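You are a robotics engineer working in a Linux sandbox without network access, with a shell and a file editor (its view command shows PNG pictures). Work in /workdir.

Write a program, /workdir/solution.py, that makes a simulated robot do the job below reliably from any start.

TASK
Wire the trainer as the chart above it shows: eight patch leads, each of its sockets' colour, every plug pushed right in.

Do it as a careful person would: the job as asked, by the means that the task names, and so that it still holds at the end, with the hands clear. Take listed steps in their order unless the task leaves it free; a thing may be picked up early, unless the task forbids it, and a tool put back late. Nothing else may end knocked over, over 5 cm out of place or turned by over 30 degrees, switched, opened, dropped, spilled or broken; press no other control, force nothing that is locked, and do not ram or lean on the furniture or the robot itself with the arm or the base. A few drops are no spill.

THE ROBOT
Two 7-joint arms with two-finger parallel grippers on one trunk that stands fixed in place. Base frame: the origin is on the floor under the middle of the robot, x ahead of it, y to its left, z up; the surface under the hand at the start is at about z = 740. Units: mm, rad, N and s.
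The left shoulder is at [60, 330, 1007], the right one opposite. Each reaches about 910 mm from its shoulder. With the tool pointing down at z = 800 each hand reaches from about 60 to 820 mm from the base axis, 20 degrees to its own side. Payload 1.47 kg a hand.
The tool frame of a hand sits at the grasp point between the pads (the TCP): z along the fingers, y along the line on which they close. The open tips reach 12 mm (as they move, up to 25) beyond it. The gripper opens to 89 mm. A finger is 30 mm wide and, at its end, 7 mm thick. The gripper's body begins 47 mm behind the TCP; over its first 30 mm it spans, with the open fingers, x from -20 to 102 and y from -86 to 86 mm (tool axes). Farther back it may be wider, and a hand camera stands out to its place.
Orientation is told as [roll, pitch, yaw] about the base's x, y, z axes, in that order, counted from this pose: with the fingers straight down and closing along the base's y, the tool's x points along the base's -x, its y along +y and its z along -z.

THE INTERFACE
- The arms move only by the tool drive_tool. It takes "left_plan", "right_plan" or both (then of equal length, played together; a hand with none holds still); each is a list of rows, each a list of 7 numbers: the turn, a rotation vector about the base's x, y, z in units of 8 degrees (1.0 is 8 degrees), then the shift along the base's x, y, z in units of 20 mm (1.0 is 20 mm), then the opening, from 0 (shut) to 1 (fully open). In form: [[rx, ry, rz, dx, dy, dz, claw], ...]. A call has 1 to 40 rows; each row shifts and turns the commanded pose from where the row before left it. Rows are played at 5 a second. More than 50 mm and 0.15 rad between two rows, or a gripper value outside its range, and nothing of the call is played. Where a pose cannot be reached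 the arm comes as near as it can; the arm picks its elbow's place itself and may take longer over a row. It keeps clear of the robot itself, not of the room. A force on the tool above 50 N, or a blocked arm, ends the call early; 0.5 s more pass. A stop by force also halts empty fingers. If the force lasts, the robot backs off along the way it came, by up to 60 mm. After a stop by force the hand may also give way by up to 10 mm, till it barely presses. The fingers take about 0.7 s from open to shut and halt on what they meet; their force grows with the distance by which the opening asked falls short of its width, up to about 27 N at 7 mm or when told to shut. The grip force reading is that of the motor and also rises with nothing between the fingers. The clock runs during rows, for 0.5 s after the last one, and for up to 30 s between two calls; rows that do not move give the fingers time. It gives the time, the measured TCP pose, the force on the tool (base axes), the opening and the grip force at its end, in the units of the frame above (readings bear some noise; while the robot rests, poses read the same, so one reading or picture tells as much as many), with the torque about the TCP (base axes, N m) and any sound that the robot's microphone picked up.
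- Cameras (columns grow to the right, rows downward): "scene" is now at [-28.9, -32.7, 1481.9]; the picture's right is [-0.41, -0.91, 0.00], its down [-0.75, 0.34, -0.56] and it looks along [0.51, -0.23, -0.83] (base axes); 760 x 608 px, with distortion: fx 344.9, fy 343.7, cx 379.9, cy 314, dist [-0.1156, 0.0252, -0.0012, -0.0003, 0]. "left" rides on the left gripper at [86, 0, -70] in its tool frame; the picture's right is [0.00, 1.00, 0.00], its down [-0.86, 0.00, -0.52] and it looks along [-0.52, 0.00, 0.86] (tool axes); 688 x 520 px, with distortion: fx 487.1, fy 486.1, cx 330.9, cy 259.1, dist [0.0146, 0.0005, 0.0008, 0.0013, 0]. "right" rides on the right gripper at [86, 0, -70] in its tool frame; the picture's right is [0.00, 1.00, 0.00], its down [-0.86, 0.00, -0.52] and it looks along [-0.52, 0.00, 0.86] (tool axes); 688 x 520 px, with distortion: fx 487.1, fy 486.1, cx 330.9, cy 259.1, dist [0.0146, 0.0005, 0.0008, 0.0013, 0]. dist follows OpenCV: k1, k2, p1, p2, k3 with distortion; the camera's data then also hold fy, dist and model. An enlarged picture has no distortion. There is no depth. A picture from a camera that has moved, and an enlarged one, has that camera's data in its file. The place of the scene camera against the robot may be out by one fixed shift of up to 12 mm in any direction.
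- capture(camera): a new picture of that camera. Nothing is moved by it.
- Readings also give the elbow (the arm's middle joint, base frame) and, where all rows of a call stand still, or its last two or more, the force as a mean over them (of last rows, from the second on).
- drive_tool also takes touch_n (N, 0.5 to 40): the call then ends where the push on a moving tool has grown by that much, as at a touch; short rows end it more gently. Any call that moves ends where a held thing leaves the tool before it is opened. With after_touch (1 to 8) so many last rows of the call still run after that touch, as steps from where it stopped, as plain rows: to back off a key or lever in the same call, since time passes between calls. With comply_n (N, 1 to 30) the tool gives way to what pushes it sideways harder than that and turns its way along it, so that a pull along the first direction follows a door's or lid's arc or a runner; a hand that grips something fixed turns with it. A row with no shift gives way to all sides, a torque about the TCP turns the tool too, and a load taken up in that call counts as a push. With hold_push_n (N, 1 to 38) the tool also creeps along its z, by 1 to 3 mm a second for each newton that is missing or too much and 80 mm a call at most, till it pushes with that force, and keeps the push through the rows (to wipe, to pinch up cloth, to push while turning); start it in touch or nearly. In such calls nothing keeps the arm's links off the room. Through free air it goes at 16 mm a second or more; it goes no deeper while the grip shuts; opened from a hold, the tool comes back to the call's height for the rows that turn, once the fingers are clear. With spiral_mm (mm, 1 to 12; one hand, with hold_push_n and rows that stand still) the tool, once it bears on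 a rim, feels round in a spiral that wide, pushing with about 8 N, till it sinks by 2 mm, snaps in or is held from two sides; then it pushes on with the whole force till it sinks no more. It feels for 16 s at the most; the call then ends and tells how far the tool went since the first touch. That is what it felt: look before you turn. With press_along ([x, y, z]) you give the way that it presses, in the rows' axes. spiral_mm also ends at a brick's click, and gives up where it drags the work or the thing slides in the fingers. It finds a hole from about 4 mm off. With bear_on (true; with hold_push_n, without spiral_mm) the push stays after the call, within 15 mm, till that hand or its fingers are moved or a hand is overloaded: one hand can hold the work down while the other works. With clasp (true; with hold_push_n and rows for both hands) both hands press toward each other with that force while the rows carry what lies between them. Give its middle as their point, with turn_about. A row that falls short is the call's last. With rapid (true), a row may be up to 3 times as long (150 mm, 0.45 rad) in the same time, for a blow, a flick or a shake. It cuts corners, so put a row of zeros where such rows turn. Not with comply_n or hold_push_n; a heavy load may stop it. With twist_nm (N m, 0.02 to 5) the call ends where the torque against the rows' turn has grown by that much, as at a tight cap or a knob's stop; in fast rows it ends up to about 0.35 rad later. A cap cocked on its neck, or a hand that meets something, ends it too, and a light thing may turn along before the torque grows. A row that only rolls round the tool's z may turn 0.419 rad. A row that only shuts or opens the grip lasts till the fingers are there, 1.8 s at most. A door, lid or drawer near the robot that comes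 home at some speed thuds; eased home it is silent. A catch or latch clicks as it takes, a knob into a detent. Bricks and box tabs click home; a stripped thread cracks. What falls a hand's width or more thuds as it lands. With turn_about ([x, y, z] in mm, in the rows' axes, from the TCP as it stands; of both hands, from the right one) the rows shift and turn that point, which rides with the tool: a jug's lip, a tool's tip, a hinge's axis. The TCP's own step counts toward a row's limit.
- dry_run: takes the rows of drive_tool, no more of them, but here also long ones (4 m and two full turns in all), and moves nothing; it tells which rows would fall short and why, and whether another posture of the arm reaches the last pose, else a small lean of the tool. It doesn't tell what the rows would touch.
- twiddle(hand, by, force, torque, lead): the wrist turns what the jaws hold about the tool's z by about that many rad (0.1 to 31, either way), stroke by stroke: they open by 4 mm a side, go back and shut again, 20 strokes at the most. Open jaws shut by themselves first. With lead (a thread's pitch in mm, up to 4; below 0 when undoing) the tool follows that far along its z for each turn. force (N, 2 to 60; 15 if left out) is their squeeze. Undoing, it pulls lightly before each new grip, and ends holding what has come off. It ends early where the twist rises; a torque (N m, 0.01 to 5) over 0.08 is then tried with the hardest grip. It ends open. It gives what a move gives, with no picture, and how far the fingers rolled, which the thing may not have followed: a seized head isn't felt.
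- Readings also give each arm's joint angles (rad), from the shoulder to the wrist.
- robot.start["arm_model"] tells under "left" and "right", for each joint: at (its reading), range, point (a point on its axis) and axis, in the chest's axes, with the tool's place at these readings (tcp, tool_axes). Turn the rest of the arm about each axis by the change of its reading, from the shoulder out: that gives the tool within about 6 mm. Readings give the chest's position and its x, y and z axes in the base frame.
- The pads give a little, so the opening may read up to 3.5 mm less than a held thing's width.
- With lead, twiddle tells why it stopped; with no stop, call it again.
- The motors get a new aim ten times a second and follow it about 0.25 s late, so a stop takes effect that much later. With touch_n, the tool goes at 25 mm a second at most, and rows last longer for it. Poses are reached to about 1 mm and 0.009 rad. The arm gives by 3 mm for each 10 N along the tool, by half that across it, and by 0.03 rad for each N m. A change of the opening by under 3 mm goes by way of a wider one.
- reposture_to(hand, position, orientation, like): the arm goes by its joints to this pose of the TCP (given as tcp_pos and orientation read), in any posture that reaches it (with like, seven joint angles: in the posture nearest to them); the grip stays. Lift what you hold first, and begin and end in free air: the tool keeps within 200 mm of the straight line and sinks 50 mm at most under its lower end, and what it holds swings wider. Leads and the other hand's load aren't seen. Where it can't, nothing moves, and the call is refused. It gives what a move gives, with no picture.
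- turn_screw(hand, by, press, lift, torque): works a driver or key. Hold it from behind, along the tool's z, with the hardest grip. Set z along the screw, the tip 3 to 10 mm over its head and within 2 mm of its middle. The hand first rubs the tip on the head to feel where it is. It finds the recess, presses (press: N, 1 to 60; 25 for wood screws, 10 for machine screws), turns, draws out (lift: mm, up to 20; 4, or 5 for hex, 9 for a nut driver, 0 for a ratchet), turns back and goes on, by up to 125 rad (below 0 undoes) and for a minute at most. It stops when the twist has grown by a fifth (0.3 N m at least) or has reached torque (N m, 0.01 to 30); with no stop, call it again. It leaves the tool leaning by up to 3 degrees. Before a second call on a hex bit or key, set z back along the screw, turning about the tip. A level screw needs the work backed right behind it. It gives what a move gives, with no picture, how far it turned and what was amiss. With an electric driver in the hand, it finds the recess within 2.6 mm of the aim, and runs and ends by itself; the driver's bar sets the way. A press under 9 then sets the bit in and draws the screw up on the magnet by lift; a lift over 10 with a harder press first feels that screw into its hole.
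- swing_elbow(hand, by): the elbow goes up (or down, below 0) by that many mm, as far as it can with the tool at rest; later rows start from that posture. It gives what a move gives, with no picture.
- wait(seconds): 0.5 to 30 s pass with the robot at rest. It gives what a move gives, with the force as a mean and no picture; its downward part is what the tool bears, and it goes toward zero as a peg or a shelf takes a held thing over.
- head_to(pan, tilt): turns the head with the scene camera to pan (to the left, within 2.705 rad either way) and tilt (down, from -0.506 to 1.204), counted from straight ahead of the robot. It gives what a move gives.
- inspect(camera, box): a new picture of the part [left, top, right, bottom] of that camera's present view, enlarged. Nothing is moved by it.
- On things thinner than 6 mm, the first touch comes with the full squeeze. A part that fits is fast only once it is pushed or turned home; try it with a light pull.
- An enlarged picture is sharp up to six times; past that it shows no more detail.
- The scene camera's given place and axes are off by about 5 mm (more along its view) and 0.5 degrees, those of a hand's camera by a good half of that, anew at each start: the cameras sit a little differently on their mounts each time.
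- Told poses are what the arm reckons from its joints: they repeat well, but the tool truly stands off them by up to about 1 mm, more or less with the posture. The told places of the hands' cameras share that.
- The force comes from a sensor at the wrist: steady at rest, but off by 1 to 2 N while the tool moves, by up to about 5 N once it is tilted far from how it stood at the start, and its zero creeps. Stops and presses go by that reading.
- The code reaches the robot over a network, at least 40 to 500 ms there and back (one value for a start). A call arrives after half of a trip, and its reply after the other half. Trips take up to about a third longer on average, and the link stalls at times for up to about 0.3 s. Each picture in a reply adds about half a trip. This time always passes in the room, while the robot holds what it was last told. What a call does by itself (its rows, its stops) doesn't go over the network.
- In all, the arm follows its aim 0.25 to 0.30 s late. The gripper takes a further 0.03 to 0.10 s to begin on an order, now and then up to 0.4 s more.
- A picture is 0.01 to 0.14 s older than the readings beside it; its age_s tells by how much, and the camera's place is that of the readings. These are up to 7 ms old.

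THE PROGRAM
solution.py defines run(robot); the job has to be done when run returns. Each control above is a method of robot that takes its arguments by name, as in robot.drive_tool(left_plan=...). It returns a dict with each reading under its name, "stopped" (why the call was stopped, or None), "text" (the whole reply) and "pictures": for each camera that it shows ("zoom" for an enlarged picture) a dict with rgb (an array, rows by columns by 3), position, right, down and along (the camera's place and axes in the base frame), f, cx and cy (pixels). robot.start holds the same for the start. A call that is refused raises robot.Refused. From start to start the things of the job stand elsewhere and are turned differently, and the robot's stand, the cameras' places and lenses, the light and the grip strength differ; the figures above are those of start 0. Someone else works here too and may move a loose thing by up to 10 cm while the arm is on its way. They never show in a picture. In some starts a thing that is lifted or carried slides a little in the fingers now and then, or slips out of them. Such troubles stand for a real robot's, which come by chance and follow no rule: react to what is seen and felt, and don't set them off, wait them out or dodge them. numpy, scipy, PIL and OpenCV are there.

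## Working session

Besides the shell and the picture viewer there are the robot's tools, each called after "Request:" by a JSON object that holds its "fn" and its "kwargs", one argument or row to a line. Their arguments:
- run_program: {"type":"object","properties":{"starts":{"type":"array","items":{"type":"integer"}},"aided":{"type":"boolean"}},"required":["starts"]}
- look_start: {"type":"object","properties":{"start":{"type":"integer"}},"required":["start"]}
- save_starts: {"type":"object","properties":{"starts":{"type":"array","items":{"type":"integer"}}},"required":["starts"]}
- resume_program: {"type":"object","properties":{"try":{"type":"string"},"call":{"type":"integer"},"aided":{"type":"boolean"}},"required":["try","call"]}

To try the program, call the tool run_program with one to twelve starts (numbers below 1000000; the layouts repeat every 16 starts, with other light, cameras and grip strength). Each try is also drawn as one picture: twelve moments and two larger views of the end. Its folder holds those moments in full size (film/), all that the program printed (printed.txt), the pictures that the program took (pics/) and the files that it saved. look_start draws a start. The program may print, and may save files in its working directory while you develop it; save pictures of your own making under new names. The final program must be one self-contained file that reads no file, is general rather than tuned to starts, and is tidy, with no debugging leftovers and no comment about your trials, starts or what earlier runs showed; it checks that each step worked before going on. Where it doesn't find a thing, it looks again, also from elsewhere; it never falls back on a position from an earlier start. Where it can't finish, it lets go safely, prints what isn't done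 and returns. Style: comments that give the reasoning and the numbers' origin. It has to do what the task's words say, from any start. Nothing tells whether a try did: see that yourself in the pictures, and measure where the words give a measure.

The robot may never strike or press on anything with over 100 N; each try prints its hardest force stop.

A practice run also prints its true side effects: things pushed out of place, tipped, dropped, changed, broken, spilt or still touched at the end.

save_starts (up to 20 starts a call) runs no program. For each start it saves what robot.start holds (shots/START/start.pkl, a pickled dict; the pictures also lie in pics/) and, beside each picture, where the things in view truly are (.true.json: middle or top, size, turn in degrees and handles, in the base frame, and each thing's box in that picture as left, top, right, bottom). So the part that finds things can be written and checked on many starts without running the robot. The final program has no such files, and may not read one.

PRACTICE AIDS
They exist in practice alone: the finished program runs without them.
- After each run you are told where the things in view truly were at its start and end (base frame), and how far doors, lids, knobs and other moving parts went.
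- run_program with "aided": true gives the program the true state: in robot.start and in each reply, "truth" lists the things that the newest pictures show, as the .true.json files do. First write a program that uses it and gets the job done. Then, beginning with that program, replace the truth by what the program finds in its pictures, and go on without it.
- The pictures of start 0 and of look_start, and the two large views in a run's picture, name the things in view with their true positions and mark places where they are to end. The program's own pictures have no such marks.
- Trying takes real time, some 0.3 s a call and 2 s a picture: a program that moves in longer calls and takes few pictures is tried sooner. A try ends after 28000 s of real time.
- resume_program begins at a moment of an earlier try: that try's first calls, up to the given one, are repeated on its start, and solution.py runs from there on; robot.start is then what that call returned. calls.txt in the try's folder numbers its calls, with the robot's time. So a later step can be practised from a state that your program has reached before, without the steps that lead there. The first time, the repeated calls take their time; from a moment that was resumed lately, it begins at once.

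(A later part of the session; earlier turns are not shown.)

```bash
cd /workdir; cat src/45_plugs.py src/55_plans.py
```

```text
class Plug:
    """A plug: its colour, the middle of its body's front face and the way its pin points."""

    def __init__(self, colour, face, pin, outline=1.0):
        self.colour, self.face, self.pin = colour, np.array(face, float), unit(pin)
        self.outline = outline      # share of its outline that the picture showed clearly
        self.around = None          # maps of the cords and the other plugs that lie beside it

    def at(self, behind):
        return self.face - np.multiply.outer(behind, self.pin)

    def matches(self, other, within=12.0):
        """Whether two sightings are of the same plug. Neighbours lie at least 13 mm apart."""
        return (self.colour == other.colour and self.pin @ other.pin > 0.9
                and np.linalg.norm(self.at(15) - other.at(15)) < within)

    def turned(self, degrees, behind):
        """The plug swung round on the bench, about a point of its axis."""
        pin = turn(UP, degrees) @ self.pin
        return Plug(self.colour, self.at(behind) + behind * pin, pin)

    def rims(self):
        """Points on the rims of body and cone; the plug's outline is their hull."""
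        t = np.linspace(0, 2 * np.pi, 20, endpoint=False)[:, None]
        side = unit(np.cross(self.pin, [0.01, 0.02, 1]))
        ring = np.cos(t) * side + np.sin(t) * np.cross(side, self.pin)
        return np.vstack([self.at(0) + BODY_R * ring, self.at(BODY_LEN) + BODY_R * ring,
                          self.at(PLUG_LEN) + TAIL_R * ring])


def seated_plug(bench, socket, colour=None):
    return Plug(colour, bench.point(SOCKETS[socket]), bench.way(-FACE_N))


def coloured(view, plug, colours):
    """The share of a plug's body that has one of these colours in a picture. Its front half is left
    out, since a socket's ring would show there."""
    side = unit(np.cross(plug.pin, plug.face - view.eye))
    points = plug.at(np.arange(18.0, BODY_LEN, 2))[:, None] + np.arange(-4, 5, 2)[:, None] * side
    return view.sample(np.max([view.colours()[c] for c in colours], axis=0), points).mean()


def fit_plug(view, place, x, spread, reaches=(3.5, 2.0, 1.5)):
    """Fit the outline of the plug place(x) to its colour's edges. x is held to its first value
    within `spread`; `reaches` (mm) is how far edges are sought in each round. Returns x and the plug."""
    first = x = np.array(x, float)
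    plug = place(x)
    chance = view.colours()[plug.colour]
    scale = view.K[0, 0] / ((plug.at(15) - view.eye) @ view.axes[:, 2])      # pixels to the mm
    for reach in reaches:
        uv = view.project(place(x).rims())
        hull = cv2.convexHull(uv.astype(np.float32), returnPoints=False)[:, 0]
        sides = uv[np.roll(hull, -1)] - uv[hull]
        ends = np.r_[0, np.cumsum(np.linalg.norm(sides, axis=1))]
        along = (np.arange(80) + 0.5) / 80 * ends[-1]
        k = np.searchsorted(ends, along) - 1
        share = ((along - ends[k]) / (ends[k + 1] - ends[k]))[:, None]

        def outline(x):
            uv = view.project(place(x).rims())
            return uv[hull[k]] * (1 - share) + uv[np.roll(hull, -1)[k]] * share

        spots = outline(x)
        normal = unit(sides[k][:, ::-1] * [1, -1])
        normal *= np.sign(((spots - spots.mean(0)) * normal).sum(1))[:, None]
        t = np.linspace(-1, 1, 29) * max(reach * scale, 3.0)
        profile = cv2.remap(chance, *(spots[:, None] + t[:, None] * normal[:, None]).astype(np.float32)
                            .transpose(2, 0, 1), cv2.INTER_LINEAR)
        # Only stretches with the colour inside and none outside count: the cord, or another
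        # plug of the same colour, spoils the rest.
        clean = (profile[:, :3].min(1) > 0.55) & (profile[:, -3:].max(1) < 0.35)
        edge = t[0] + (t[1] - t[0]) * (np.clip(2 * profile - 0.5, 0, 1).sum(1) - 0.5)
        found = spots + edge[:, None] * normal

        def misfit(v):
            # The last unknown widens the outline all round, as blur does to a patch of colour.
            off = (((outline(v[:-1]) - found) * normal).sum(1) + v[-1]) / max(0.4 * scale, 0.7)
            return np.r_[off * clean, (v[:-1] - first) / spread, v[-1] / 0.5]

        fit = least_squares(misfit, np.r_[x, 0], loss="soft_l1", max_nfev=12)
        x = fit.x[:-1]
    plug = place(x)
    plug.outline = (clean & (np.abs(fit.fun[:80]) < 2)).mean()
    return x, plug


def hull_mask(view, solids):
    """The pixels covered by convex solids, each given by its corners."""
    mask = np.zeros(view.rgb.shape[:2], np.uint8)
    for corners in solids:
        corners = corners[(corners - view.eye) @ view.axes[:, 2] > 5]
        if len(corners) > 2:
            cv2.fillConvexPoly(mask, cv2.convexHull(view.project(corners).astype(np.int32)), 1)
    return mask


def hidden_mask(view, bench, plugged):
    """Where a picture doesn't show the bench top: trainer, plugs in it, chart and own fingers."""
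    profile = [(BOX_FRONT, 0), (BOX_FRONT, 23), (68, BOX_TOP), (BOX_BACK, BOX_TOP), (BOX_BACK, 0)]
    solids = [bench.point([(x, y, z) for x, z in profile for y in np.linspace(-BOX_SIDE, BOX_SIDE, 9)]),
              bench.point([CHART_FOOT + u * CHART_UP + [0, y, 0] for u in np.linspace(0, 330, 9)
                           for y in np.linspace(-CHART_SIDE, CHART_SIDE, 9)])]
    solids += [seated_plug(bench, s).rims() for s in plugged]
    return hull_mask(view, solids + view.fingers)


class Flat:
    """A picture laid out flat on a plane at some height over the bench, in squares of 1 mm."""

    ANGLES = np.radians(np.arange(0, 360, 7.5))
    MARGIN = 45

    def __init__(self, view, bench, plugged, height):
        x, y = np.meshgrid(np.arange(BENCH_FRONT - 40, BENCH_BACK, 1.0), np.arange(-650, 650, 1.0), indexing="ij")
        self.points = bench.point(np.stack([x, y, np.full_like(x, height)], -1))
        self.uv = view.project(self.points).astype(np.float32)
        self.free = 1 - hidden_mask(view, bench, plugged)

    def of(self, image):
        return cv2.remap(image * self.free, self.uv[..., 0], self.uv[..., 1], cv2.INTER_LINEAR)

    def match(self, flat, cells, parts):
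        """Score a pattern at these cells, for each of the ANGLES. Its parts are (points, weight), with
        points given as mm behind the cell and mm to the side."""
        points = np.array([p for part, _ in parts for p in part], float)
        weights = np.concatenate([[w / len(part)] * len(part) for part, w in parts])
        ways = np.column_stack([np.cos(self.ANGLES), np.sin(self.ANGLES)])[:, None]
        offsets = np.rint(-points[:, :1] * ways + points[:, 1:] * ways[..., ::-1] * [-1, 1]).astype(int) + self.MARGIN
        flat = np.pad(flat, self.MARGIN)
        return np.array([flat[cells[:, :1] + o[:, 0], cells[:, 1:] + o[:, 1]] @ weights for o in offsets])


def lying_plugs(view, bench, plugged, colours=COLOURS):
    """The plugs that lie on the bench in a picture."""
    plane, plugs = Flat(view, bench, plugged, BODY_R), []
    # A plug seen from above, from the middle of its body: body and cone, and round about it.
    # What differs between its two ends tells which way it points.
    body = [(a, s) for a in range(-14, 15, 4) for s in (-4, 0, 4)]
    rear = [(a, s) for a in (18, 21) for s in (-2, 2)] + [(a, 0) for a in (24, 27, 30)]
    beside = [(a, s) for a in range(-13, 15, 5) for s in (-11, 11)]
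    bare = [(-22, s) for s in (-4, 0, 4)] + [(-25, 0), (-28, 0)] + [(a, s) for a in (25, 29) for s in (-7, 7)]
    for colour in colours:
        flat = plane.of(view.colours()[colour])
        thick = cv2.blur(flat, (7, 7)) > 0.7        # a cord alone is too thin for this
        cells = np.argwhere(thick[::2, ::2]) * 2
        if not 0 < len(cells) < 20000:
            continue
        score = plane.match(flat, cells, ((body, 0.7), (rear, 0.3), (beside, -0.3), (bare, -0.3)))
        best, taken = score.max(0), []
        for k in np.argsort(-best):
            if best[k] < 0.6:
                break
            middle = plane.points[tuple(cells[k])]
            if any(np.linalg.norm(p.at(np.arange(-4, 44, 3.0)) - middle, axis=1).min() < 9.5 for p in taken):
                continue

            def place(v):
                pin = bench.way([np.cos(v[2]), np.sin(v[2]), 0])
                return Plug(colour, middle + [v[0], v[1], 0] + pin * BODY_LEN / 2, pin)

            taken.append(fit_plug(view, place, [0, 0, plane.ANGLES[score[:, k].argmax()]], [3, 3, 0.15])[1])
        plugs += [p for p in taken if p.outline > 0.4]
    return plugs


def bare_cords(view, bench, plugged, colour, near):
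    """Straight stretches of cord with room for a finger on each side, the nearest to a point first.
    Each is given as a plug whose face is the stretch's middle."""
    plane, found = Flat(view, bench, plugged, CORD_R), []
    own, every = plane.of(view.colours()[colour]), plane.of(np.max(list(view.colours().values()), axis=0))
    x, y, _ = np.moveaxis(bench.local(plane.points), -1, 0)
    # The loops of finished leads hang over the bench up to 70 mm from the trainer.
    cells = np.argwhere((own > 0.5) & (x > BENCH_FRONT + 8) & ((x < BOX_FRONT - 70) | (np.abs(y) > BOX_SIDE + 25))
                        & (np.linalg.norm(plane.points - near, axis=2) < 220))
    if not len(cells):
        return found
    line = plane.match(own, cells, [([(a, 0) for a in range(-12, 13, 2)], 1.0)])
    sides = plane.match(every, cells, [([(a, side * s) for a in range(-16, 17, 4) for s in (6, 9, 12, 15, 18)
                                         for side in (-1, 1)], 1.0)])
    score = np.where(line > 0.5, line - 8 * sides, -np.inf)
    points = plane.points[tuple(cells.T)]
    for k in np.argsort(np.linalg.norm(points - near, axis=1) / 60 - score.max(0)):
        if score[:, k].max() > 0 and all(np.linalg.norm(points[k] - p.face) > 20 for p in found):
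            angle = plane.ANGLES[score[:, k].argmax()]
            found.append(Plug(colour, points[k], bench.way([np.cos(angle), np.sin(angle), 0])))
    return found


def surroundings(view, plug, others):
    """Two maps in squares of 1 mm, with a lying plug's face in the middle: of everything that the
    picture shows of leads beside it, and of what among that stands as high as a plug."""
    own = cv2.dilate(hull_mask(view, [plug.rims()]), np.ones((3, 3), np.uint8),
                     iterations=int(np.ceil(1.5 * view.K[0, 0] / np.linalg.norm(plug.face - view.eye))))
    other = np.max([chance * (1 - own) if colour == plug.colour else chance
                    for colour, chance in view.colours().items()], axis=0)
    steps = np.arange(-AROUND, AROUND + 1.0)
    points = plug.at(steps)[:, None] + steps[:, None] * np.cross(UP, plug.pin)
    leads = view.sample(other, points - 2 * UP)
    # Even two cords side by side are under 7 mm wide. Pins have no colour, and are added.
    high = cv2.morphologyEx((leads > 0.5).astype(np.uint8), cv2.MORPH_OPEN, cv2.getStructuringElement(cv2.MORPH_ELLIPSE, (7, 7)))
    for pin in (p.at(np.arange(-PIN_LEN, 0, 2)) for p in others if p is not plug):
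        high |= np.linalg.norm(points[:, :, None] - pin, axis=3).min(2) < 2.5
    return leads, high


def tied_to(view, plug, others):
    """For each of the other plugs, whether its colour runs on to it from a plug in the picture."""
    if not others:
        return []
    # Grown by about 4 mm, a cord is still in one piece where another one crosses it.
    grow = int(4 * view.K[0, 0] / np.linalg.norm(plug.face - view.eye)) * 2 + 1
    parts = ndimage.label(cv2.dilate((view.colours()[plug.colour] > 0.4).astype(np.uint8), np.ones((grow, grow))))[0]
    labels = [set(parts[hull_mask(view, [p.rims()]) > 0]) - {0} for p in [plug] + others]
    return [int(bool(labels[0] & own)) for own in labels[1:]]


def gripped_plug(view, pose, likely):
    """How a plug sits in the fingers (tool axes), or None if it can't be made out. `likely` gives
    its place along its own axis, which the camera can't tell, as it sees the plug nearly end-on.

    Two arcs show on the hand's side: the rim of the body's face, as the first sharp edge beyond the
    body, and the end of the tail, which is lighter than the cone below it."""
    back, side = np.cross(likely.pin, [0, 1, 0]), np.array([0, 1.0, 0])
    image = cv2.GaussianBlur(view.rgb.astype(np.float32), (0, 0), 0.8)
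    shifts, asides, t = np.arange(-10, 10, 0.1), np.arange(-1.5, 1.6, 0.25), np.linspace(-0.9, 0.9, 15)[:, None]

    def arcs(behind, radius):
        points = (likely.at(behind) + radius * (np.cos(t) * back + np.sin(t) * side)
                  + shifts[:, None, None, None] * back + asides[:, None, None] * side)
        return view.sample(image, pose[0] + points.reshape(len(shifts), -1, 3) @ pose[1].T).reshape(points.shape)

    def step(values, reach):
        return np.roll(values, -reach, 0) - np.roll(values, reach, 0)

    rim = np.percentile(np.linalg.norm(step(arcs(0, BODY_R), 4), axis=3), 35, axis=2)[5:-5].max(1)
    # The plug is seldom more than 3 mm off its usual place; an edge further off is more often a shadow.
    likelier = rim * np.exp(-(shifts[5:-5] / 5) ** 2)
    peaks = np.flatnonzero((rim == ndimage.maximum_filter1d(rim, 15)) & (likelier > max(18, 0.3 * likelier.max())))
    if not len(peaks):
        return None
    front = shifts[5 + peaks[0]]
    light = np.log(arcs(PLUG_LEN, TAIL_R).max(3) + 10).mean(2)
    # Taking off the broad change leaves the sharp one, without the shading of the cone.
    end = (step(light, 9) / 3 - step(light, 3))[10:-10].max(1)
    end *= np.exp(-((shifts[10:-10] + 0.5 * front) / 7) ** 2)
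    rear = shifts[10 + end.argmax()] if end.max() > 0.02 else 0.0
    DEV_log("gripped", "front %.1f (%.0f) rear %.1f (%.3f)" % (front, rim[peaks[0]], rear, end.max()))  # DEV
    face = likely.face + front * back
    return Plug(likely.colour, face, face - likely.at(PLUG_LEN) - rear * back)


# The fingers meet a plug at 60 degrees: steeper, the gripper would touch the trainer's face when
# the plug is in; flatter, the camera would touch the bench when it is picked up.
SLANT = 60.0
GRIP_BEHIND = 19.0      # the fingertip's middle behind the plug's face: 6 mm spare at the socket
OPEN, NARROW = 26.0, 18.5       # openings that fit between a lead's two plugs, and beside another lead
RELEASE = 17.0          # the opening that fits between sockets
HANG = 287.0            # how far a plug is lifted when the lead's other pin leaves the bench
ARC = 26.0              # the cord arcs out of a level plug, and hangs this far behind its tail
READY = 150.0           # the height at which the hand has room to swivel over the bench
HEADINGS = (45, 0, 90)  # of a held plug as its lead is laid, in degrees from the wall
PATIENCE = 12           # setbacks after which a lead is given up
DRAG = 70.0             # a plug dragged by a little more than its length lies in line with the pull

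# How the fingers take a lying plug: at what angle to its pin, how far turned about the upright
# (180: with the camera over the pin), how far behind its face, and how wide open.
Grip = namedtuple("Grip", "slant twist behind opening", defaults=(SLANT, 0, GRIP_BEHIND, OPEN))
USUAL = Grip()


def skew(grip):
    """By how much the closing fingers turn the plug, as they bring it square to themselves."""
    return (grip.twist + 90) % 180 - 90


def squared(grip):
    return grip._replace(twist=grip.twist - skew(grip))


def grasp_pose(plug, bench, grip=USUAL):
    """The tool's pose round a lying plug, with the lowest corner of its pads on the bench."""
    axes = turn(UP, grip.twist) @ hold_frame(plug.pin * [1, 1, 0], UP, grip.slant)
    tip = plug.at(grip.behind)
    tip[2] = bench.origin[2] + PAD_CORNER[0] * abs(axes[2, 0])
    return tip - PAD_CORNER[2] * axes[:, 2], axes


def bite(grip):
    """The length of a plug's body that the pads get between them. Leaning, they reach down to its
    middle only near their lowest corner."""
    lean = np.cos(np.radians(grip.slant))
    toward = np.array([max(-15, 15 - BODY_R / max(abs(lean), 0.01)), 15])
    ends = grip.behind + toward * np.copysign(1, lean) * np.cos(np.radians(grip.twist))
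    return np.ptp(np.clip(ends, 0, BODY_LEN + 3))


def crowding(plug, grip=USUAL):
    """The square mm of cords, and of other plugs, where the fingers come down and close."""
    if plug.around is None:
        return 0.0, 0.0
    lean, half = np.cos(np.radians(grip.slant)), int(grip.opening / 2 + 8.5)      # a finger is 7 mm thick
    # Counted toward the pads' lowest corner, beyond which a leaning finger overhangs the bench.
    toward, aside = np.meshgrid(np.arange(-15, 16 + 12 * abs(lean)), np.arange(-half, half + 1.0))
    behind = toward * np.copysign(1, lean)
    c, s = np.cos(np.radians(grip.twist)), np.sin(np.radians(grip.twist))
    cells = tuple(np.rint([grip.behind + c * behind + s * aside, c * aside - s * behind]).astype(int) + AROUND)
    # Away from that corner the fingers slope up over a cord that lies flat.
    weight = np.where((15 - toward) * abs(lean) < 5, 1.0, 0.4)
    return float((plug.around[0][cells] * weight).sum()), float(plug.around[1][cells].sum())


def hover_pose(grasp):
    """From here the camera sees the plug ahead of the fingertips."""
    return grasp[0] + 16 * UP - 80 * grasp[1][:, 2], grasp[1]


def shifted(pose, shift):
    return pose[0] + shift, pose[1]


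def hanging_pose(bench, below, pin, height):
    """The tool's pose that holds a plug level along `pin`, with its cord hanging over a point."""
    return shifted(grasp_pose(Plug(None, below + (ARC + PLUG_LEN) * pin, pin), bench), height * UP)


def laying_poses(bench, free, pin):
    """With the held plug along `pin`: lower the hanging one and drag it till it lies as `free`.
    Held 180 mm high, the cord is just taut 145 mm from the lying plug's tail."""
    touch = free.at(-PIN_LEN - DRAG)
    return [hanging_pose(bench, touch, pin, HANG + 30), hanging_pose(bench, touch, pin, HANG - 10),
            hanging_pose(bench, free.at(PLUG_LEN + 145), pin, 180)]


def lead_line(bench, socket, free):
    """About where a lead with one plug in lies: straight out from its socket, then round to the free plug."""
    root, tail = bench.point([-105, SOCKETS[socket, 1], 0]), free.at(PLUG_LEN)
    corner = bench.point([bench.local(tail)[0] - 10, SOCKETS[socket, 1], 0])
    t = np.linspace(0, 1, 24)[:, None]
    return np.vstack([(1 - t) ** 2 * root + 2 * t * (1 - t) * corner + t ** 2 * tail, free.at(np.arange(34, -16, -8))])


def nearest(points, others):
    """For each point, the distance to the nearest of the others."""
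    return np.linalg.norm(points[:, None] - others, axis=2).min(1, initial=np.inf)


def as_held(plug, pose):
    """A plug in the axes of the tool."""
    return Plug(plug.colour, (plug.face - pose[0]) @ pose[1], plug.pin @ pose[1])


def usual_hold(colour, grip=USUAL):
    """The plug in the tool's axes after a grip. The hand's camera shows it 1.4 mm nearer to the
    fingertips than its measures alone would put it."""
    plug = Plug(colour, (BODY_R - 1.4) * UP, [1, 0, 0])
    return as_held(plug, grasp_pose(plug, Bench(np.zeros(3), 0), squared(grip)))


def slant_of(held):
    return np.degrees(np.arctan2(-held.pin[0], held.pin[2]))


def pin_pose(held, tip, pin, back):
    """The tool's pose that puts the held plug's pin tip at a point, pointing along `pin`."""
    axes = hold_frame(pin, back, slant_of(held))
    return tip - axes @ held.at(-PIN_LEN), axes


class WayIn:
    """How a hand comes to a socket: it leans over the face toward `back`, which is
    `azimuth` degrees from up the slope toward the left."""

    def __init__(self, bench, hand, socket, azimuth):
        self.bench, self.hand, self.socket, self.azimuth = bench, hand, socket, azimuth
        self.hole, self.out = bench.point(SOCKETS[socket]), bench.way(FACE_N)
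        self.back = bench.way(turn(FACE_N, azimuth) @ FACE_UP)
        self.aside = np.cross(self.out, self.back)
        self.plan, self.cost = None, 0.0        # the arm's plan, from the entry in and out again

    def pose(self, held, out, back=0.0, aside=0.0):
        """The tool's pose with the pin's tip so many mm from the socket's mouth."""
        return pin_pose(held, self.hole + out * self.out + back * self.back + aside * self.aside,
                        -self.out, self.back)

    def standoff(self, held, aside=0.0):
        """Here the camera sees the socket past the plug, and bare face behind the plug."""
        return self.pose(held, 25, 42, aside + (0 if self.socket < 8 else -8 * np.sign(self.azimuth)))

    def entry(self):
        """Where the way in begins: above the plugs that are in, and the arcs of their cords."""
        held = usual_hold(None)
        position, axes = self.standoff(held)
        height = self.bench.local(position + axes @ held.at(-PIN_LEN))[2]
        return position + self.bench.way([-40, 0, (192 if self.socket < 8 else 130) - height]), axes

    def ready(self, plug):
        """Before the hand swivels to the entry, it holds its plug level in front of the trainer,
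        between the socket and a lying plug."""
        x, y, _ = self.bench.local(plug.at(PLUG_LEN))
        return self.bench.point([min(x, -150), (2 * SOCKETS[self.socket, 1] + y) / 3, 0])

    def way_out(self, pose):
        """Back along the fingers to where the plug can be seen, then clear of the cords."""
        seen = shifted(pose, -55 * pose[1][:, 2])
        return [seen, shifted(seen, 35 * self.back + 35 * self.out + 45 * UP)]

    def in_and_out(self, held):
        seated = self.pose(held, -PIN_LEN)
        return [self.standoff(held), seated, *self.way_out(seated)]

    def room(self, plugged):
        """How far the opening fingers stay from the plugs in other sockets."""
        if not plugged:
            return np.inf
        heights = np.arange(0, PLUG_LEN + 1, 3.0)
        position, axes = self.pose(usual_hold(None), -PIN_LEN)
        x, y, z = ((self.bench.point(SOCKETS[list(plugged), None] + heights[:, None] * FACE_N) - position) @ axes).T
        # Half the gripper's width along the tool, from pictures: pad, finger, its joint, knuckles.
        half = RELEASE / 2 + np.interp(z, [-47, -30, -20, -16, 7, 9], [42, 20, 20, 13.5, 13.5, 7])
        gaps = np.array([np.abs(x) - np.where(z > -47, 15, 20), np.abs(y) - half, z - PAD_CORNER[2]])
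        radius = np.interp(heights, [BODY_LEN, PLUG_LEN], [BODY_R, TAIL_R])[:, None]
        return (np.linalg.norm(np.maximum(gaps, 0), axis=0) - radius).min()


class Litter:
    """What the newest pictures showed lying on the bench: a map for each colour, and the plugs."""

    CELL = 2.0

    def __init__(self):
        self.corner = np.array([BENCH_FRONT - 30, -660.0])
        x, y = np.meshgrid(np.arange(self.corner[0], BENCH_BACK, self.CELL),
                           np.arange(self.corner[1], -self.corner[1], self.CELL), indexing="ij")
        self.cells = np.stack([x, y, np.full_like(x, 3.0)], -1)
        self.maps = {colour: np.zeros(x.shape, bool) for colour in COLOURS}
        self.plugs = []

    def note(self, view, bench, plugged):
        """Take in a picture. Returns the plugs that it shows."""
        free = 1 - hidden_mask(view, bench, plugged)
        free[[0, -1]] = free[:, [0, -1]] = 0
        plane = bench.point(self.cells)
        seen = (view.sample(free, plane) > 0) & (np.linalg.norm(plane - view.eye, axis=2) < 700)
        for colour, chance in view.colours().items():
            self.maps[colour][seen] = view.sample(chance, plane)[seen] > 0.25
        found = lying_plugs(view, bench, plugged)
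        for plug in found:
            plug.around = surroundings(view, plug, found)
        self.plugs = found + [p for p in self.plugs
                              if not seen[self.index(bench, p.at(np.array([-5, 20, 45])))].all()
                              and all(np.linalg.norm(p.at(15) - q.at(15)) > 12 for q in found)]
        return found

    def index(self, bench, points):
        k = np.rint((bench.local(points)[..., :2] - self.corner) / self.CELL).astype(int)
        return tuple(np.moveaxis(np.clip(k, 0, np.array(self.cells.shape[:2]) - 1), -1, 0))

    def joined(self, bench, plug):
        """The cells that its colour runs on to from a plug, and the other plugs there, nearest first."""
        # Grown by a cell or two, a cord is still in one piece where another one crosses it.
        parts = ndimage.label(ndimage.binary_dilation(self.maps[plug.colour], iterations=2))[0]
        mine = np.isin(parts, parts[self.index(bench, plug.at(np.arange(5, 40, 5)))]) & (parts > 0)
        others = [p for p in self.plugs if p.colour == plug.colour and mine[self.index(bench, p.at(15))]
                  and np.linalg.norm(p.at(15) - plug.at(15)) > 12]
        return mine, sorted(others, key=lambda p: np.linalg.norm(p.face - plug.face))

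    def without(self, bench, plug, mates=1):
        """The litter as it will be once a plug's lead is lifted, with `mates` more plugs on the bench."""
        (cells, others), rest = self.joined(bench, plug), copy.copy(self)
        # More plugs than that mean that another lead touches this one, and can't be told from it.
        if len(others) <= mates:
            rest.maps = {**self.maps, plug.colour: self.maps[plug.colour] & ~cells}
        rest.plugs = [p for p in self.plugs if p not in others[:mates] and not p.matches(plug)]
        return rest

    def add(self, bench, plug):
        """Enter a plug that has been laid down but not yet seen."""
        self.maps[plug.colour][self.index(bench, plug.at(np.arange(-PIN_LEN, 100, self.CELL)))] = True

    def room(self, colours=COLOURS):
        """For each cell, the distance to the nearest lead."""
        return cv2.distanceTransform(1 - np.any([self.maps[c] for c in colours], axis=0).astype(np.uint8),
                                     cv2.DIST_L2, 3).clip(0, 500) * self.CELL
```

```bash
cd /workdir; cat src/50_rig.py src/10_geometry.py; cat dev/devlib.py dev/s3.sh dev/lg.sh dev/pv.py
```

```text
class Setback(Exception):
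    """A step didn't work. The job then gets clear, looks again and goes on from what it finds."""


class Plan:
    """Ways for an arm through a line of poses: the postures in which they begin and end, and the
    cost of the worst posture on each. `pose` is the last pose, `cost` that of the best way."""

    def __init__(self, hand, first, last, costs, pose):
        self.hand, self.first, self.last, self.costs, self.pose = hand, first, last, costs, pose
        self.cost = costs.min(initial=np.inf)

    @classmethod
    def none(cls, hand):
        return cls(hand, np.zeros((0, 7)), np.zeros((0, 7)), np.zeros(0), None)


class Rig:
    """The robot's controls, in terms of poses (position, axes) and postures."""

    def __init__(self, robot):
        self.robot, self.now = robot, dict(robot.start)
        self.arms = {h: Arm(robot.start, h) for h in HANDS}
        self.claw = {h: float(np.clip(self.width(h) / FULL_OPEN, 0, 1)) for h in HANDS}
        self.aim = {h: self.pose(h) for h in HANDS}     # the commanded poses, from which rows count
        self.parked = set()
        self.bench = None
        self.cords = np.zeros((0, 4))       # spheres round the plugged leads, which free travel keeps off
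        self.sounds = ""                    # what has been heard since this was last emptied
        self.rng = np.random.default_rng(2)
        self.mounts = {}
        for hand in HANDS:
            picture = self.picture(hand)
            self.mounts[hand] = Mount(picture, self.pose(hand))
            self.mounts[hand].learn(picture, self.width(hand))

    def call(self, name, **args):
        try:
            reply = getattr(self.robot, name)(**args)
        except self.robot.Refused as refusal:
            DEV_log("refused", refusal)  # DEV
            raise Setback("%s was refused: %s" % (name, refusal))
        self.now.update(reply)
        self.sounds += "".join(line for line in reply["text"].splitlines() if line.startswith("heard"))
        DEV_call(self, name, args, reply)  # DEV
        return reply

    def pose(self, hand):
        return (np.array(self.now[hand + "_tcp_pos"], float),
                Rotation.from_euler("xyz", self.now[hand + "_orientation"]).as_matrix() @ TOOL_DOWN)

    def joints(self, hand):
        return np.array(self.now[hand + "_joint angles"], float)

    def width(self, hand):
        return self.now[hand + "_grip_width"]

    def force(self, hand):
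        return np.array(self.now[hand + "_ft_force"], float)

    def picture(self, camera):
        return self.call("capture", camera=camera)["pictures"][camera]

    def look(self, hand):
        picture, mount = self.picture(hand), self.mounts[hand]
        if not mount.known and self.width(hand) > FULL_OPEN - 3:
            mount.learn(picture, self.width(hand))
        return mount.view(picture, self.pose(hand), self.width(hand))

    def zoom(self, box):
        return View(self.call("inspect", camera="scene", box=[int(b) for b in box])["pictures"]["zoom"])

    def drive(self, hand, poses, speed=150.0, opening=None, rest=0, gently=False, **options):
        """Move the tool along straight lines through the poses, at about `speed` mm/s; `gently`, so
        that a hanging lead doesn't swing. Returns False if the move was stopped."""
        if opening is not None:
            self.claw[hand] = float(np.clip(opening / FULL_OPEN, 0, 1))
        path = [self.aim[hand]]
        for goal in poses:
            path += line_of_poses(path[-1], goal, min(speed / 5, 45), min(speed / 1100 + 0.02, 0.14))
        path = (eased(path) if gently else path) + path[-1:] * rest
        for part in (path[k:k + 41] for k in range(0, len(path) - 1, 40)):
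            rows = [[*(Rotation.from_matrix(b[1] @ a[1].T).as_rotvec(degrees=True) / 8).tolist(),
                     *((b[0] - a[0]) / 20).tolist(), self.claw[hand]] for a, b in zip(part, part[1:])]
            reply = self.call("drive_tool", **{hand + "_plan": rows}, **options)
            self.aim[hand] = part[-1]
            if "on the row's line" in reply["text"]:
                # After a touch the commanded pose stays on the way, as far along as the tool got.
                fine = part[:1] + [p for a, b in zip(part, part[1:]) for p in line_of_poses(a, b, 0.2)]
                self.aim[hand] = min(fine, key=lambda p: np.linalg.norm(p[0] - self.pose(hand)[0]))
            elif reply["stopped"] or "now the measured" in reply["text"]:
                self.aim[hand] = self.pose(hand)
            DEV_err(self, hand)  # DEV
            if reply["stopped"]:
                return False
        return True

    def grip(self, hand, opening):
        self.drive(hand, [], opening=opening, rest=1)

    def reposture(self, hand, q):
        """Go to a posture by the joints. False if the robot refuses."""
        position, axes = self.arms[hand].pose(q)
        try:
            reply = self.call("reposture_to", hand=hand, position=position.tolist(), like=list(map(float, q)),
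                              orientation=Rotation.from_matrix(axes @ TOOL_DOWN).as_euler("xyz").tolist())
        except Setback:
            return False
        self.aim[hand] = self.pose(hand) if reply["stopped"] else (position, axes)
        DEV_err(self, hand)  # DEV
        if reply["stopped"]:
            raise Setback("the %s arm was stopped: %s" % (hand, reply["stopped"]))
        return True

    def gaps(self, hand, Q, travelling=False):
        """Clearance of the links and of the hand. A plan for later leaves out an arm that will be
        parked by then, and the cords, between which the fingers have to work."""
        centres, radii = self.arms[OTHER[hand]].bulk(self.joints(OTHER[hand]))
        if travelling:
            centres, radii = np.vstack([centres, self.cords[:, :3]]), np.r_[radii, self.cords[:, 3]]
        return self.arms[hand].clearance(Q, self.bench, (centres, radii) if travelling or OTHER[hand] in self.parked else None)

    def posture_cost(self, hand, Q, hand_gap):
        links, tool = self.gaps(hand, Q)
        cost = self.arms[hand].strain(Q) + np.clip(40 - links, 0, None) / 15
        return np.where((links > 8) & (tool > hand_gap), cost, np.inf)

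    def plan(self, hand, poses, hand_gap=2.0, keep=20):
        """The ways in which an arm can carry its tool along straight lines through the poses."""
        Q = self.arms[hand].postures(poses[0], self.joints(hand))
        costs, chosen = self.posture_cost(hand, Q, hand_gap) if len(Q) else np.zeros(0), []
        for k in np.argsort(costs):
            if np.isfinite(costs[k]) and all(np.abs(Q[k] - Q[j]).max() > 0.3 for j in chosen):
                chosen.append(k)
        chosen = chosen[:keep]
        return self.extend(Plan(hand, Q[chosen], Q[chosen], costs[chosen], poses[0]), poses[1:], hand_gap)

    def extend(self, plan, poses, hand_gap=2.0):
        """The ways of a plan that get on through further poses."""
        for pose in poses:
            if not len(plan.costs):
                break
            steps, good = self.arms[plan.hand].follow(plan.last, line_of_poses(plan.pose, pose, 35, 0.2))
            along = self.posture_cost(plan.hand, steps.reshape(-1, 7), hand_gap).reshape(steps.shape[:2])
            costs = np.maximum(plan.costs, along.max(0))
            good &= np.isfinite(costs)
            plan = Plan(plan.hand, plan.first[good], steps[-1][good], costs[good], pose)
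        return plan

    def can_drive(self, hand, poses):
        """Whether the arm gets through these poses from its present posture."""
        here = self.joints(hand)[None]
        return self.extend(Plan(hand, here, here, np.zeros(1), self.aim[hand]), poses, 0.0).cost < np.inf

    def swivel_costs(self, starts, plan, anchor):
        """What it costs to go from each of some postures to each beginning of a plan by turning all
        joints evenly, with a plug in hand whose cord ends at `anchor`. The tool must keep near the
        straight way and turn little more than it has to, else the cord winds round the fingers."""
        share, shape = np.linspace(0, 1, 9)[:, None], (len(starts), len(plan.first), 9)
        Q = starts[:, None, None] + (plan.first - starts[:, None])[:, :, None] * share
        tcp, axes = (v.reshape(shape + v.shape[1:]) for v in self.arms[plan.hand].chain(Q.reshape(-1, 7))[:2])

        def angles(A, B):
            return np.arccos(np.clip(((A * B).sum((-2, -1)) - 1) / 2, -1, 1))

        held = usual_hold(None)
        stray = np.linalg.norm(tcp - tcp[:, :, :1] * (1 - share) - tcp[:, :, -1:] * share, axis=3).max(2)
        detour = angles(axes[:, :, 1:], axes[:, :, :-1]).sum(2) - angles(axes[:, :, 0], axes[:, :, -1])
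        stretch = np.linalg.norm(tcp + axes @ held.at(PLUG_LEN) - anchor, axis=3).max(2)
        height = self.bench.gap(tcp + axes @ held.at(-PIN_LEN)).min(2)
        costs = (stray / 80) ** 2 + (detour / 0.6) ** 2 + np.clip(stretch - 230, 0, None) / 10 + np.clip(65 - height, 0, None) / 6
        costs[(costs > 12) | (stretch > CORD_LEN - 5) | (axes[..., 2, 2].max(2) > 0.2)] = np.inf
        near = np.isfinite(costs)
        if near.any():
            links, tool = self.gaps(plan.hand, Q[near].reshape(-1, 7))
            costs[near] += np.where(((links > 8) & (tool > 12)).reshape(-1, 9).all(1), 0, np.inf)
        return costs + plan.costs

    def link(self, plan, following, anchor):
        """The ways of a plan from whose end the arm can swivel on into another plan."""
        if max(plan.cost, following.cost) == np.inf:
            return Plan.none(plan.hand)
        costs = np.maximum(plan.costs, self.swivel_costs(plan.last, following, anchor).min(1))
        good = np.isfinite(costs)
        return Plan(plan.hand, plan.first[good], plan.last[good], costs[good], following.pose)

    def swivel(self, plan, anchor):
        """Turn the hand, with a plug in it, to the beginning of a plan."""
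        hand = plan.hand
        for _ in range(4):
            costs = self.swivel_costs(self.joints(hand)[None], plan, anchor)[0]
            goal = plan.first[costs.argmin()]
            DEV_log("swivel", round(costs.min(), 1), round(plan.costs[costs.argmin()], 1), self.joints(hand), goal)  # DEV
            if costs.min() == np.inf:
                break
            if self.leg(hand, goal):
                return
            # Where reposture_to won't go, the tool is driven over the first third of the way.
            if not self.drive(hand, [self.arms[hand].pose(q) for q in np.linspace(self.joints(hand), goal, 10)[1:4]]):
                break
        raise Setback("the %s hand can't be turned with the lead in it" % hand)

    def effort(self, hand, Q):
        """A cost for the way from the present posture: the big joints count most."""
        return np.linalg.norm((Q - self.joints(hand)) * [1, 1, 0.8, 0.8, 0.5, 0.5, 0.35], axis=-1)

    def route(self, hand, goal):
        """Postures to pass on the way to `goal`, each reached by turning all joints evenly.
        None if no way is found."""
        arm, start = self.arms[hand], self.joints(hand)
        ends = np.array([start, goal])
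        end_gaps, end_places = np.array(self.gaps(hand, ends, True)), arm.chain(ends)[0]

        def clear(A, B):
            n = int(np.abs(B - A).max() / 0.12) + 3
            Q = (A + (B - A) * np.linspace(0, 1, n)[:, None, None]).reshape(-1, 7)
            # The links keep 15 mm clear and the hand 35, except near ends that are closer than that.
            away = np.linalg.norm(arm.chain(Q)[0][:, None] - end_places, axis=2)
            needed = np.minimum([[15], [35]], (end_gaps[:, None] - 3 + np.maximum(away - 30, 0) / 6).min(2))
            return (np.array(self.gaps(hand, Q, True)) > needed).all(0).reshape(n, -1).all(0)

        if clear(start[None], goal[None])[0]:
            return [goal]
        for spread in (0.2, 0.35, 0.6, 0.6, 1.0, 1.0):
            # Postures strewn about the straight way; one, or two in turn, are tried as a detour.
            share = self.rng.uniform(0.1, 0.9, (400, 1))
            via = np.clip(start + (goal - start) * share + self.rng.normal(size=(400, 7)) * spread,
                          arm.limits[:, 0] + 0.15, arm.limits[:, 1] - 0.15)
            via = via[clear(via, via)]
            via = via[np.argsort(np.linalg.norm(via - start, axis=1) + np.linalg.norm(via - goal, axis=1))[:60]]
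            if not len(via):
                continue
            first, last = clear(start[None], via), clear(via, goal[None])
            if (first & last).any():
                return [via[(first & last).argmax()], goal]
            pairs = np.array([(a, b) for a in via[first][:10] for b in via[last][:10]])
            if len(pairs):
                linked = clear(pairs[:, 0], pairs[:, 1])
                if linked.any():
                    return [*pairs[linked.argmax()], goal]
        return None

    def travel(self, hand, goals, costs):
        """Go through free air to the best of these postures that has a way to it. False if none has."""
        for k in np.argsort(costs + 0.7 * self.effort(hand, goals))[:4]:
            stops = self.route(hand, goals[k])
            if stops is not None and all(self.leg(hand, q) for q in stops):
                return True
        return False

    def leg(self, hand, q, splits=2):
        """reposture_to strays from an even turn of the joints where that takes the tool 200 mm
        off the straight line or 50 mm under it, so such a leg is halved."""
        start = self.joints(hand)
        if np.abs(q - start).max() < 0.02:
            return True
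        path = self.arms[hand].chain(np.linspace(start, q, 11))[0]
        stray = np.linalg.norm(path - np.linspace(path[0], path[-1], 11), axis=1).max()
        if stray < 170 and path[:, 2].min() > path[[0, -1], 2].min() - 40 and self.reposture(hand, q):
            return np.abs(self.joints(hand) - q).max() < 0.6
        return splits > 0 and self.leg(hand, (self.joints(hand) + q) / 2, splits - 1) and self.leg(hand, q, splits - 1)

    def reach(self, hand, options):
        """Travel to the best of [(pose, cost)] in free air."""
        goals, costs = np.zeros((0, 7)), np.zeros(0)
        for pose, extra in sorted(options, key=lambda o: o[1]):
            if len(goals) and (costs + 0.7 * self.effort(hand, goals)).min() < extra + 0.7:
                break
            plan = self.plan(hand, [pose], 30, keep=5)
            if len(plan.costs):
                clear = np.minimum(*self.gaps(hand, plan.first, True)) > 8
                goals, costs = np.vstack([goals, plan.first[clear]]), np.r_[costs, plan.costs[clear] + extra]
        return self.travel(hand, goals, costs)

    def look_at(self, hand, target, distance, tilts=(15, 30, 45), swing=20):
        """A picture of a point from above, tilted toward the wall by one of `tilts`, or None."""
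        mount, options = self.mounts[hand], []
        for tilt, turned in itertools.product(tilts, (0, -swing, swing, -2 * swing, 2 * swing)):
            way = turn(UP, turned) @ self.bench.way([1, 0, 0])
            along = np.sin(np.radians(tilt)) * way - np.cos(np.radians(tilt)) * UP
            right = np.cross(UP, way)
            axes = np.column_stack([right, np.cross(along, right), along]) @ mount.axes.T
            options.append(((target - along * distance - axes @ mount.eye, axes),
                            abs(tilt - tilts[0]) / 20 + abs(turned) / 25))
        return self.look(hand) if self.reach(hand, options) else None


import copy
import itertools
from collections import namedtuple

import numpy as np
import cv2
from scipy import ndimage
from scipy.optimize import least_squares, linear_sum_assignment
from scipy.spatial.transform import Rotation

UP = np.array([0.0, 0.0, 1.0])
TOOL_DOWN = np.diag([-1.0, 1.0, -1.0])   # tool axes (columns) at roll = pitch = yaw = 0
HANDS = ("left", "right")
OTHER, SIDE = {"left": "right", "right": "left"}, {"left": 1, "right": -1}
BENCH_Z = 740.0                          # from the task: where to begin seeking the trainer

# The trainer and its bench, measured from camera pictures (mm). The bench frame has its origin
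# on the bench under the middle of the sloping face, x toward the wall, y to the left, z up.
PITCH, ROW_GAP, RING_R = 42.0, 84.0, 9.0
FACE_Z = 90.0                            # height of the face's middle
FACE_N = np.array([-1.0, 0.0, 1.0]) / np.sqrt(2)     # the face slopes at 45 degrees
FACE_UP = np.array([1.0, 0.0, 1.0]) / np.sqrt(2)
BOX_FRONT, BOX_BACK, BOX_SIDE, BOX_TOP = -68.0, 120.0, 184.0, 159.0
BENCH_FRONT, BENCH_BACK, BENCH_SIDE = -255.0, 240.0, 728.0
# The chart is a board behind the trainer that leans back by 22 degrees.
CHART_FOOT, CHART_UP, CHART_SIDE = np.array([121.0, 0.0, 150.0]), np.array([0.375, 0.0, 0.927]), 210.0
# Sockets 0-7 are the upper row and 8-15 the lower one, each from left to right.
SOCKETS = np.array([FACE_Z * UP + row * ROW_GAP * FACE_UP + [0, (3.5 - i) * PITCH, 0]
                    for row in (0.5, -0.5) for i in range(8)])

# A plug, along its axis from the front face of its body (mm), measured from close pictures.
PIN_LEN, BODY_LEN, PLUG_LEN, BODY_R, TAIL_R = 16.0, 31.0, 42.0, 6.5, 2.8
CORD_LEN, CORD_R = 280.0, 1.5
AROUND = 65                              # how far about a lying plug other leads are noted

# The lower corner of a nearly shut finger pad on the camera's side, in the tool frame.
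PAD_CORNER = np.array([15.0, 0.0, 25.0])
FULL_OPEN = 89.0


def unit(v):
    v = np.asarray(v, float)
    return v / np.linalg.norm(v, axis=-1, keepdims=True)


def turn(axis, degrees):
    return Rotation.from_rotvec(unit(axis) * np.radians(degrees)).as_matrix()


def angle_between(Ra, Rb):
    return Rotation.from_matrix(Ra @ Rb.T).magnitude()


def hold_frame(pin, back, slant):
    """Tool axes that hold a plug pointing along `pin`, with the hand on the side `back` of it
    and `slant` degrees between pin and fingers. The camera is then behind the plug."""
    pin = unit(pin)
    back = unit(back - pin * (back @ pin))
    c, s = np.cos(np.radians(slant)), np.sin(np.radians(slant))
    z, x = c * pin - s * back, -s * pin - c * back
    return np.column_stack([x, np.cross(z, x), z])


def line_of_poses(a, b, step=15.0, step_rad=0.08):
    """Evenly spaced poses (position, axes) after a, up to and including b."""
    rv = Rotation.from_matrix(b[1] @ a[1].T).as_rotvec()
    n = max(1, int(np.ceil(max(np.linalg.norm(b[0] - a[0]) / step, np.linalg.norm(rv) / step_rad))))
    return [(a[0] + (b[0] - a[0]) * k / n, Rotation.from_rotvec(rv * k / n).as_matrix() @ a[1])
            for k in range(1, n + 1)]


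def eased(path):
    """The poses of successive rows, each step spread over one second, and that twice. A hanging lead
    is a pendulum with a period of about a second, which such a move leaves at rest.
    The path may turn about one axis only."""
    steps = np.array([[*(b[0] - a[0]), *Rotation.from_matrix(b[1] @ a[1].T).as_rotvec()] for a, b in zip(path, path[1:])])
    second = np.ones(5) / 5
    sums = np.cumsum([np.convolve(np.convolve(s, second), second) for s in steps.T], axis=1).T
    return path[:1] + [(path[0][0] + s[:3], Rotation.from_rotvec(s[3:]).as_matrix() @ path[0][1]) for s in sums]


class Bench:
    """Where the bench frame lies in the robot's base frame."""

    def __init__(self, origin, yaw):
        self.origin, self.yaw = np.array(origin, float), float(yaw)
        self.axes = turn(UP, np.degrees(yaw))

    def point(self, p):
        return self.origin + np.asarray(p, float) @ self.axes.T

    def way(self, d):
        return np.asarray(d, float) @ self.axes.T

    def local(self, p):
        return (np.asarray(p, float) - self.origin) @ self.axes

    @staticmethod
    def trainer_gap(q):
        """Distance of bench-frame points from the trainer's case (negative inside)."""
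        over_face = (q - FACE_Z * UP) @ FACE_N
        profile = np.maximum.reduce([over_face, BOX_FRONT - q[..., 0], q[..., 0] - BOX_BACK,
                                     q[..., 2] - BOX_TOP])
        side = np.abs(q[..., 1]) - BOX_SIDE
        return np.where((profile > 0) & (side > 0), np.hypot(profile, side), np.maximum(profile, side))

    def gap(self, p):
        """Distance of base-frame points from bench top, trainer, chart, back wall and left wall."""
        q = self.local(p)
        chart = np.hypot(np.maximum((q - CHART_FOOT) @ np.cross(CHART_UP, [0, 1, 0]), 0),
                         np.maximum(np.abs(q[..., 1]) - CHART_SIDE, 0))
        return np.minimum.reduce([q[..., 2], BENCH_BACK - 10 - q[..., 0], BENCH_SIDE - q[..., 1],
                                  self.trainer_gap(q), chart - 10])


import time, pickle
np.set_printoptions(precision=2, suppress=True, linewidth=170)
DEV = {"t": time.time(), "t0": time.time(), "n": 0, "verbose": True}
def DEV_log(*a):
    with open(DEV.get("file", "log.txt"), "a") as f: print(f"[{DEV['n']} {DEV.get('clock', 0):.0f}s {time.time()-DEV['t0']:.0f}r]", *a, file=f)
def DEV_call(rig, name, args, reply):
    DEV["n"] += 1; DEV["name"]=name; t = time.time(); c = rig.now.get("clock", 0)
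    if reply.get("pictures"):
        keep = {k: v for k, v in rig.now.items() if k not in ("pictures", "arm_model", "text")}
        keep["pictures"] = {k: {**p, "rgb": cv2.imencode(".jpg", p["rgb"][..., ::-1], [1, 97, cv2.IMWRITE_JPEG_SAMPLING_FACTOR, cv2.IMWRITE_JPEG_SAMPLING_FACTOR_444])[1]} for k, p in reply["pictures"].items()}
        keep["mounts"] = {h: (m.eye, m.axes) for h, m in getattr(rig, "mounts", {}).items()}
        b = getattr(rig, "bench", None); keep["bench"] = b and (b.origin, b.yaw)
        pickle.dump(keep, open(f"c{DEV['n']:04d}.pkl", "wb"))
    if DEV["verbose"] or reply.get("stopped"):
        h = args.get("hand") or ("left" if "left_plan" in args else "right" if "right_plan" in args else None)
        if h: DEV_log("   ", name, h, f"{c-DEV.get('clock',0):.1f}s {t-DEV['t']:.1f}r", rig.pose(h)[0], "F", rig.force(h), "w", rig.width(h), "q", rig.joints(h), (reply.get("stopped") or "").replace("the force on the tool changed by as much as was asked; the commanded pose now lies on the row's line, as far along as the tool got","TOUCH")[:300],
            [l for l in reply.get("text","").splitlines() if not l.startswith(("left_","right_","chest","head ","clock","truth","stopped"))] or "")
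    DEV["t"] = t; DEV["clock"] = c
def DEV_err(rig,hand):
    p,a=rig.pose(hand); q,b=rig.aim[hand]
    with open("err.txt","a") as f: print(DEV['n'],DEV['name'],*(p-q).round(2),round(np.degrees(angle_between(a,b)),2),round(float(np.linalg.norm(rig.force(hand))),1),int(bool(rig.now.get("stopped"))),file=f)
def DEV_shot(job):
    rig=job.rig
    if "box" not in DEV:
        v=View(rig.picture("scene")); uv=v.project(job.bench.point([[x,y,z] for x,z in ((-260,0),(70,180)) for y in (-330,330)]))
        DEV["box"]=[*np.maximum(uv.min(0),0),*np.minimum(uv.max(0),v.size)]
    rig.zoom(DEV["box"]); DEV_log("shot")
def DEV_truth(job,way):
    if "truth" not in job.rig.robot.start or not DEV.get("truth"): return
    r=job.rig.robot.capture(camera=way.hand); hole=job.bench.point(SOCKETS[way.socket])
    t=[x for x in r.get("truth",[]) if x["name"].endswith("plug") and np.linalg.norm(np.array(x["centre"])-hole)<30]
    DEV_log("truth",way.socket,[(x["centre"],x.get("foot_top_z"),x.get("tilt")) for x in t])
#!/bin/bash
# very compact summary: s3.sh run start
grep -E "===|SETBACK|move plug|pull cord|heard.*(pop|thud)" /workdir/runs/$(printf %03d $1)_start$2/log.txt | sed -E -e 's/^\[([0-9]+) [0-9]+s [0-9]+r\]/\1/' -e 's/=== lead ([0-9]+) ([0-9]+) None/==B\2/' -e 's/=== lead ([0-9]+) ([0-9]+) ([0-9]+)/==T\1/' -e 's/([0-9])\.[0-9]*/\1/g' -e 's/drive_tool.*heard.*(pop|thud).*/\U\1/' -e 's/reposture_to.*heard.*(pop|thud).*/\U\1/' -e 's/  */ /g' -e 's/SETBACK/!!/' -e 's/ to \[.*//' -e 's/the (left|right) hand was stopped: stopped in row [0-9]+ \((left|right) hand\): /STOP /' -e 's/the force on the tool changed by as much as was asked.*/touch/' -e "s/the free [a-z]+ plug couldn't be taken as it lay/not taken/" | cut -c1-${3:-62} | awk '{ if ($2 ~ /^==/) printf " %s@%s", substr($2,3),$1; else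 printf " {%s}", $0 } END {print ""}'
#!/bin/bash
# lg.sh run start from to
awk -v a=$3 -v b=$4 '{n=substr($1,2)+0; if ($1 ~ /^\[[0-9]+$/ && n>=a && n<=b) print}' /workdir/runs/$(printf %03d $1)_start$2/log.txt | sed -e 's/\["[a-z]* joints allow[^"]*",\? \?\]\?//' -e 's/  */ /g' | cut -c1-${5:-210}
# pv.py cols width run:start:call ... -> tmp/a.png
exec(open('/workdir/dev/off.py').read())
c,w=int(sys.argv[1]),int(sys.argv[2]); ims=[]
for a in sys.argv[3:]:
    r,s,n=map(int,a.split(':'))
    fs=sorted(glob.glob(f'/workdir/runs/{r:03d}_start{s}/c*.pkl')); ns=[int(f[-8:-4]) for f in fs]; n=max(k for k in ns if k<=n)
    v,pose,b,st=load(r,n,s); im=v.rgb[...,::-1].copy()
    if pose is not None: im=im[::-1,::-1].copy()
    h=int(w*520/688); k=min(w/im.shape[1],h/im.shape[0]); im=cv2.resize(im,None,fx=k,fy=k,interpolation=cv2.INTER_AREA)
    o=np.zeros((h,w,3),np.uint8); o[:im.shape[0],:im.shape[1]]=im[:h,:w]; cv2.putText(o,f'{r}:{s}:{n}',(4,14),0,0.5,(0,0,255),1); ims.append(o)
while len(ims)%c: ims.append(ims[0]*0)
cv2.imwrite('/workdir/tmp/a.png',np.vstack([np.hstack(ims[i:i+c]) for i in range(0,len(ims),c)]))
```

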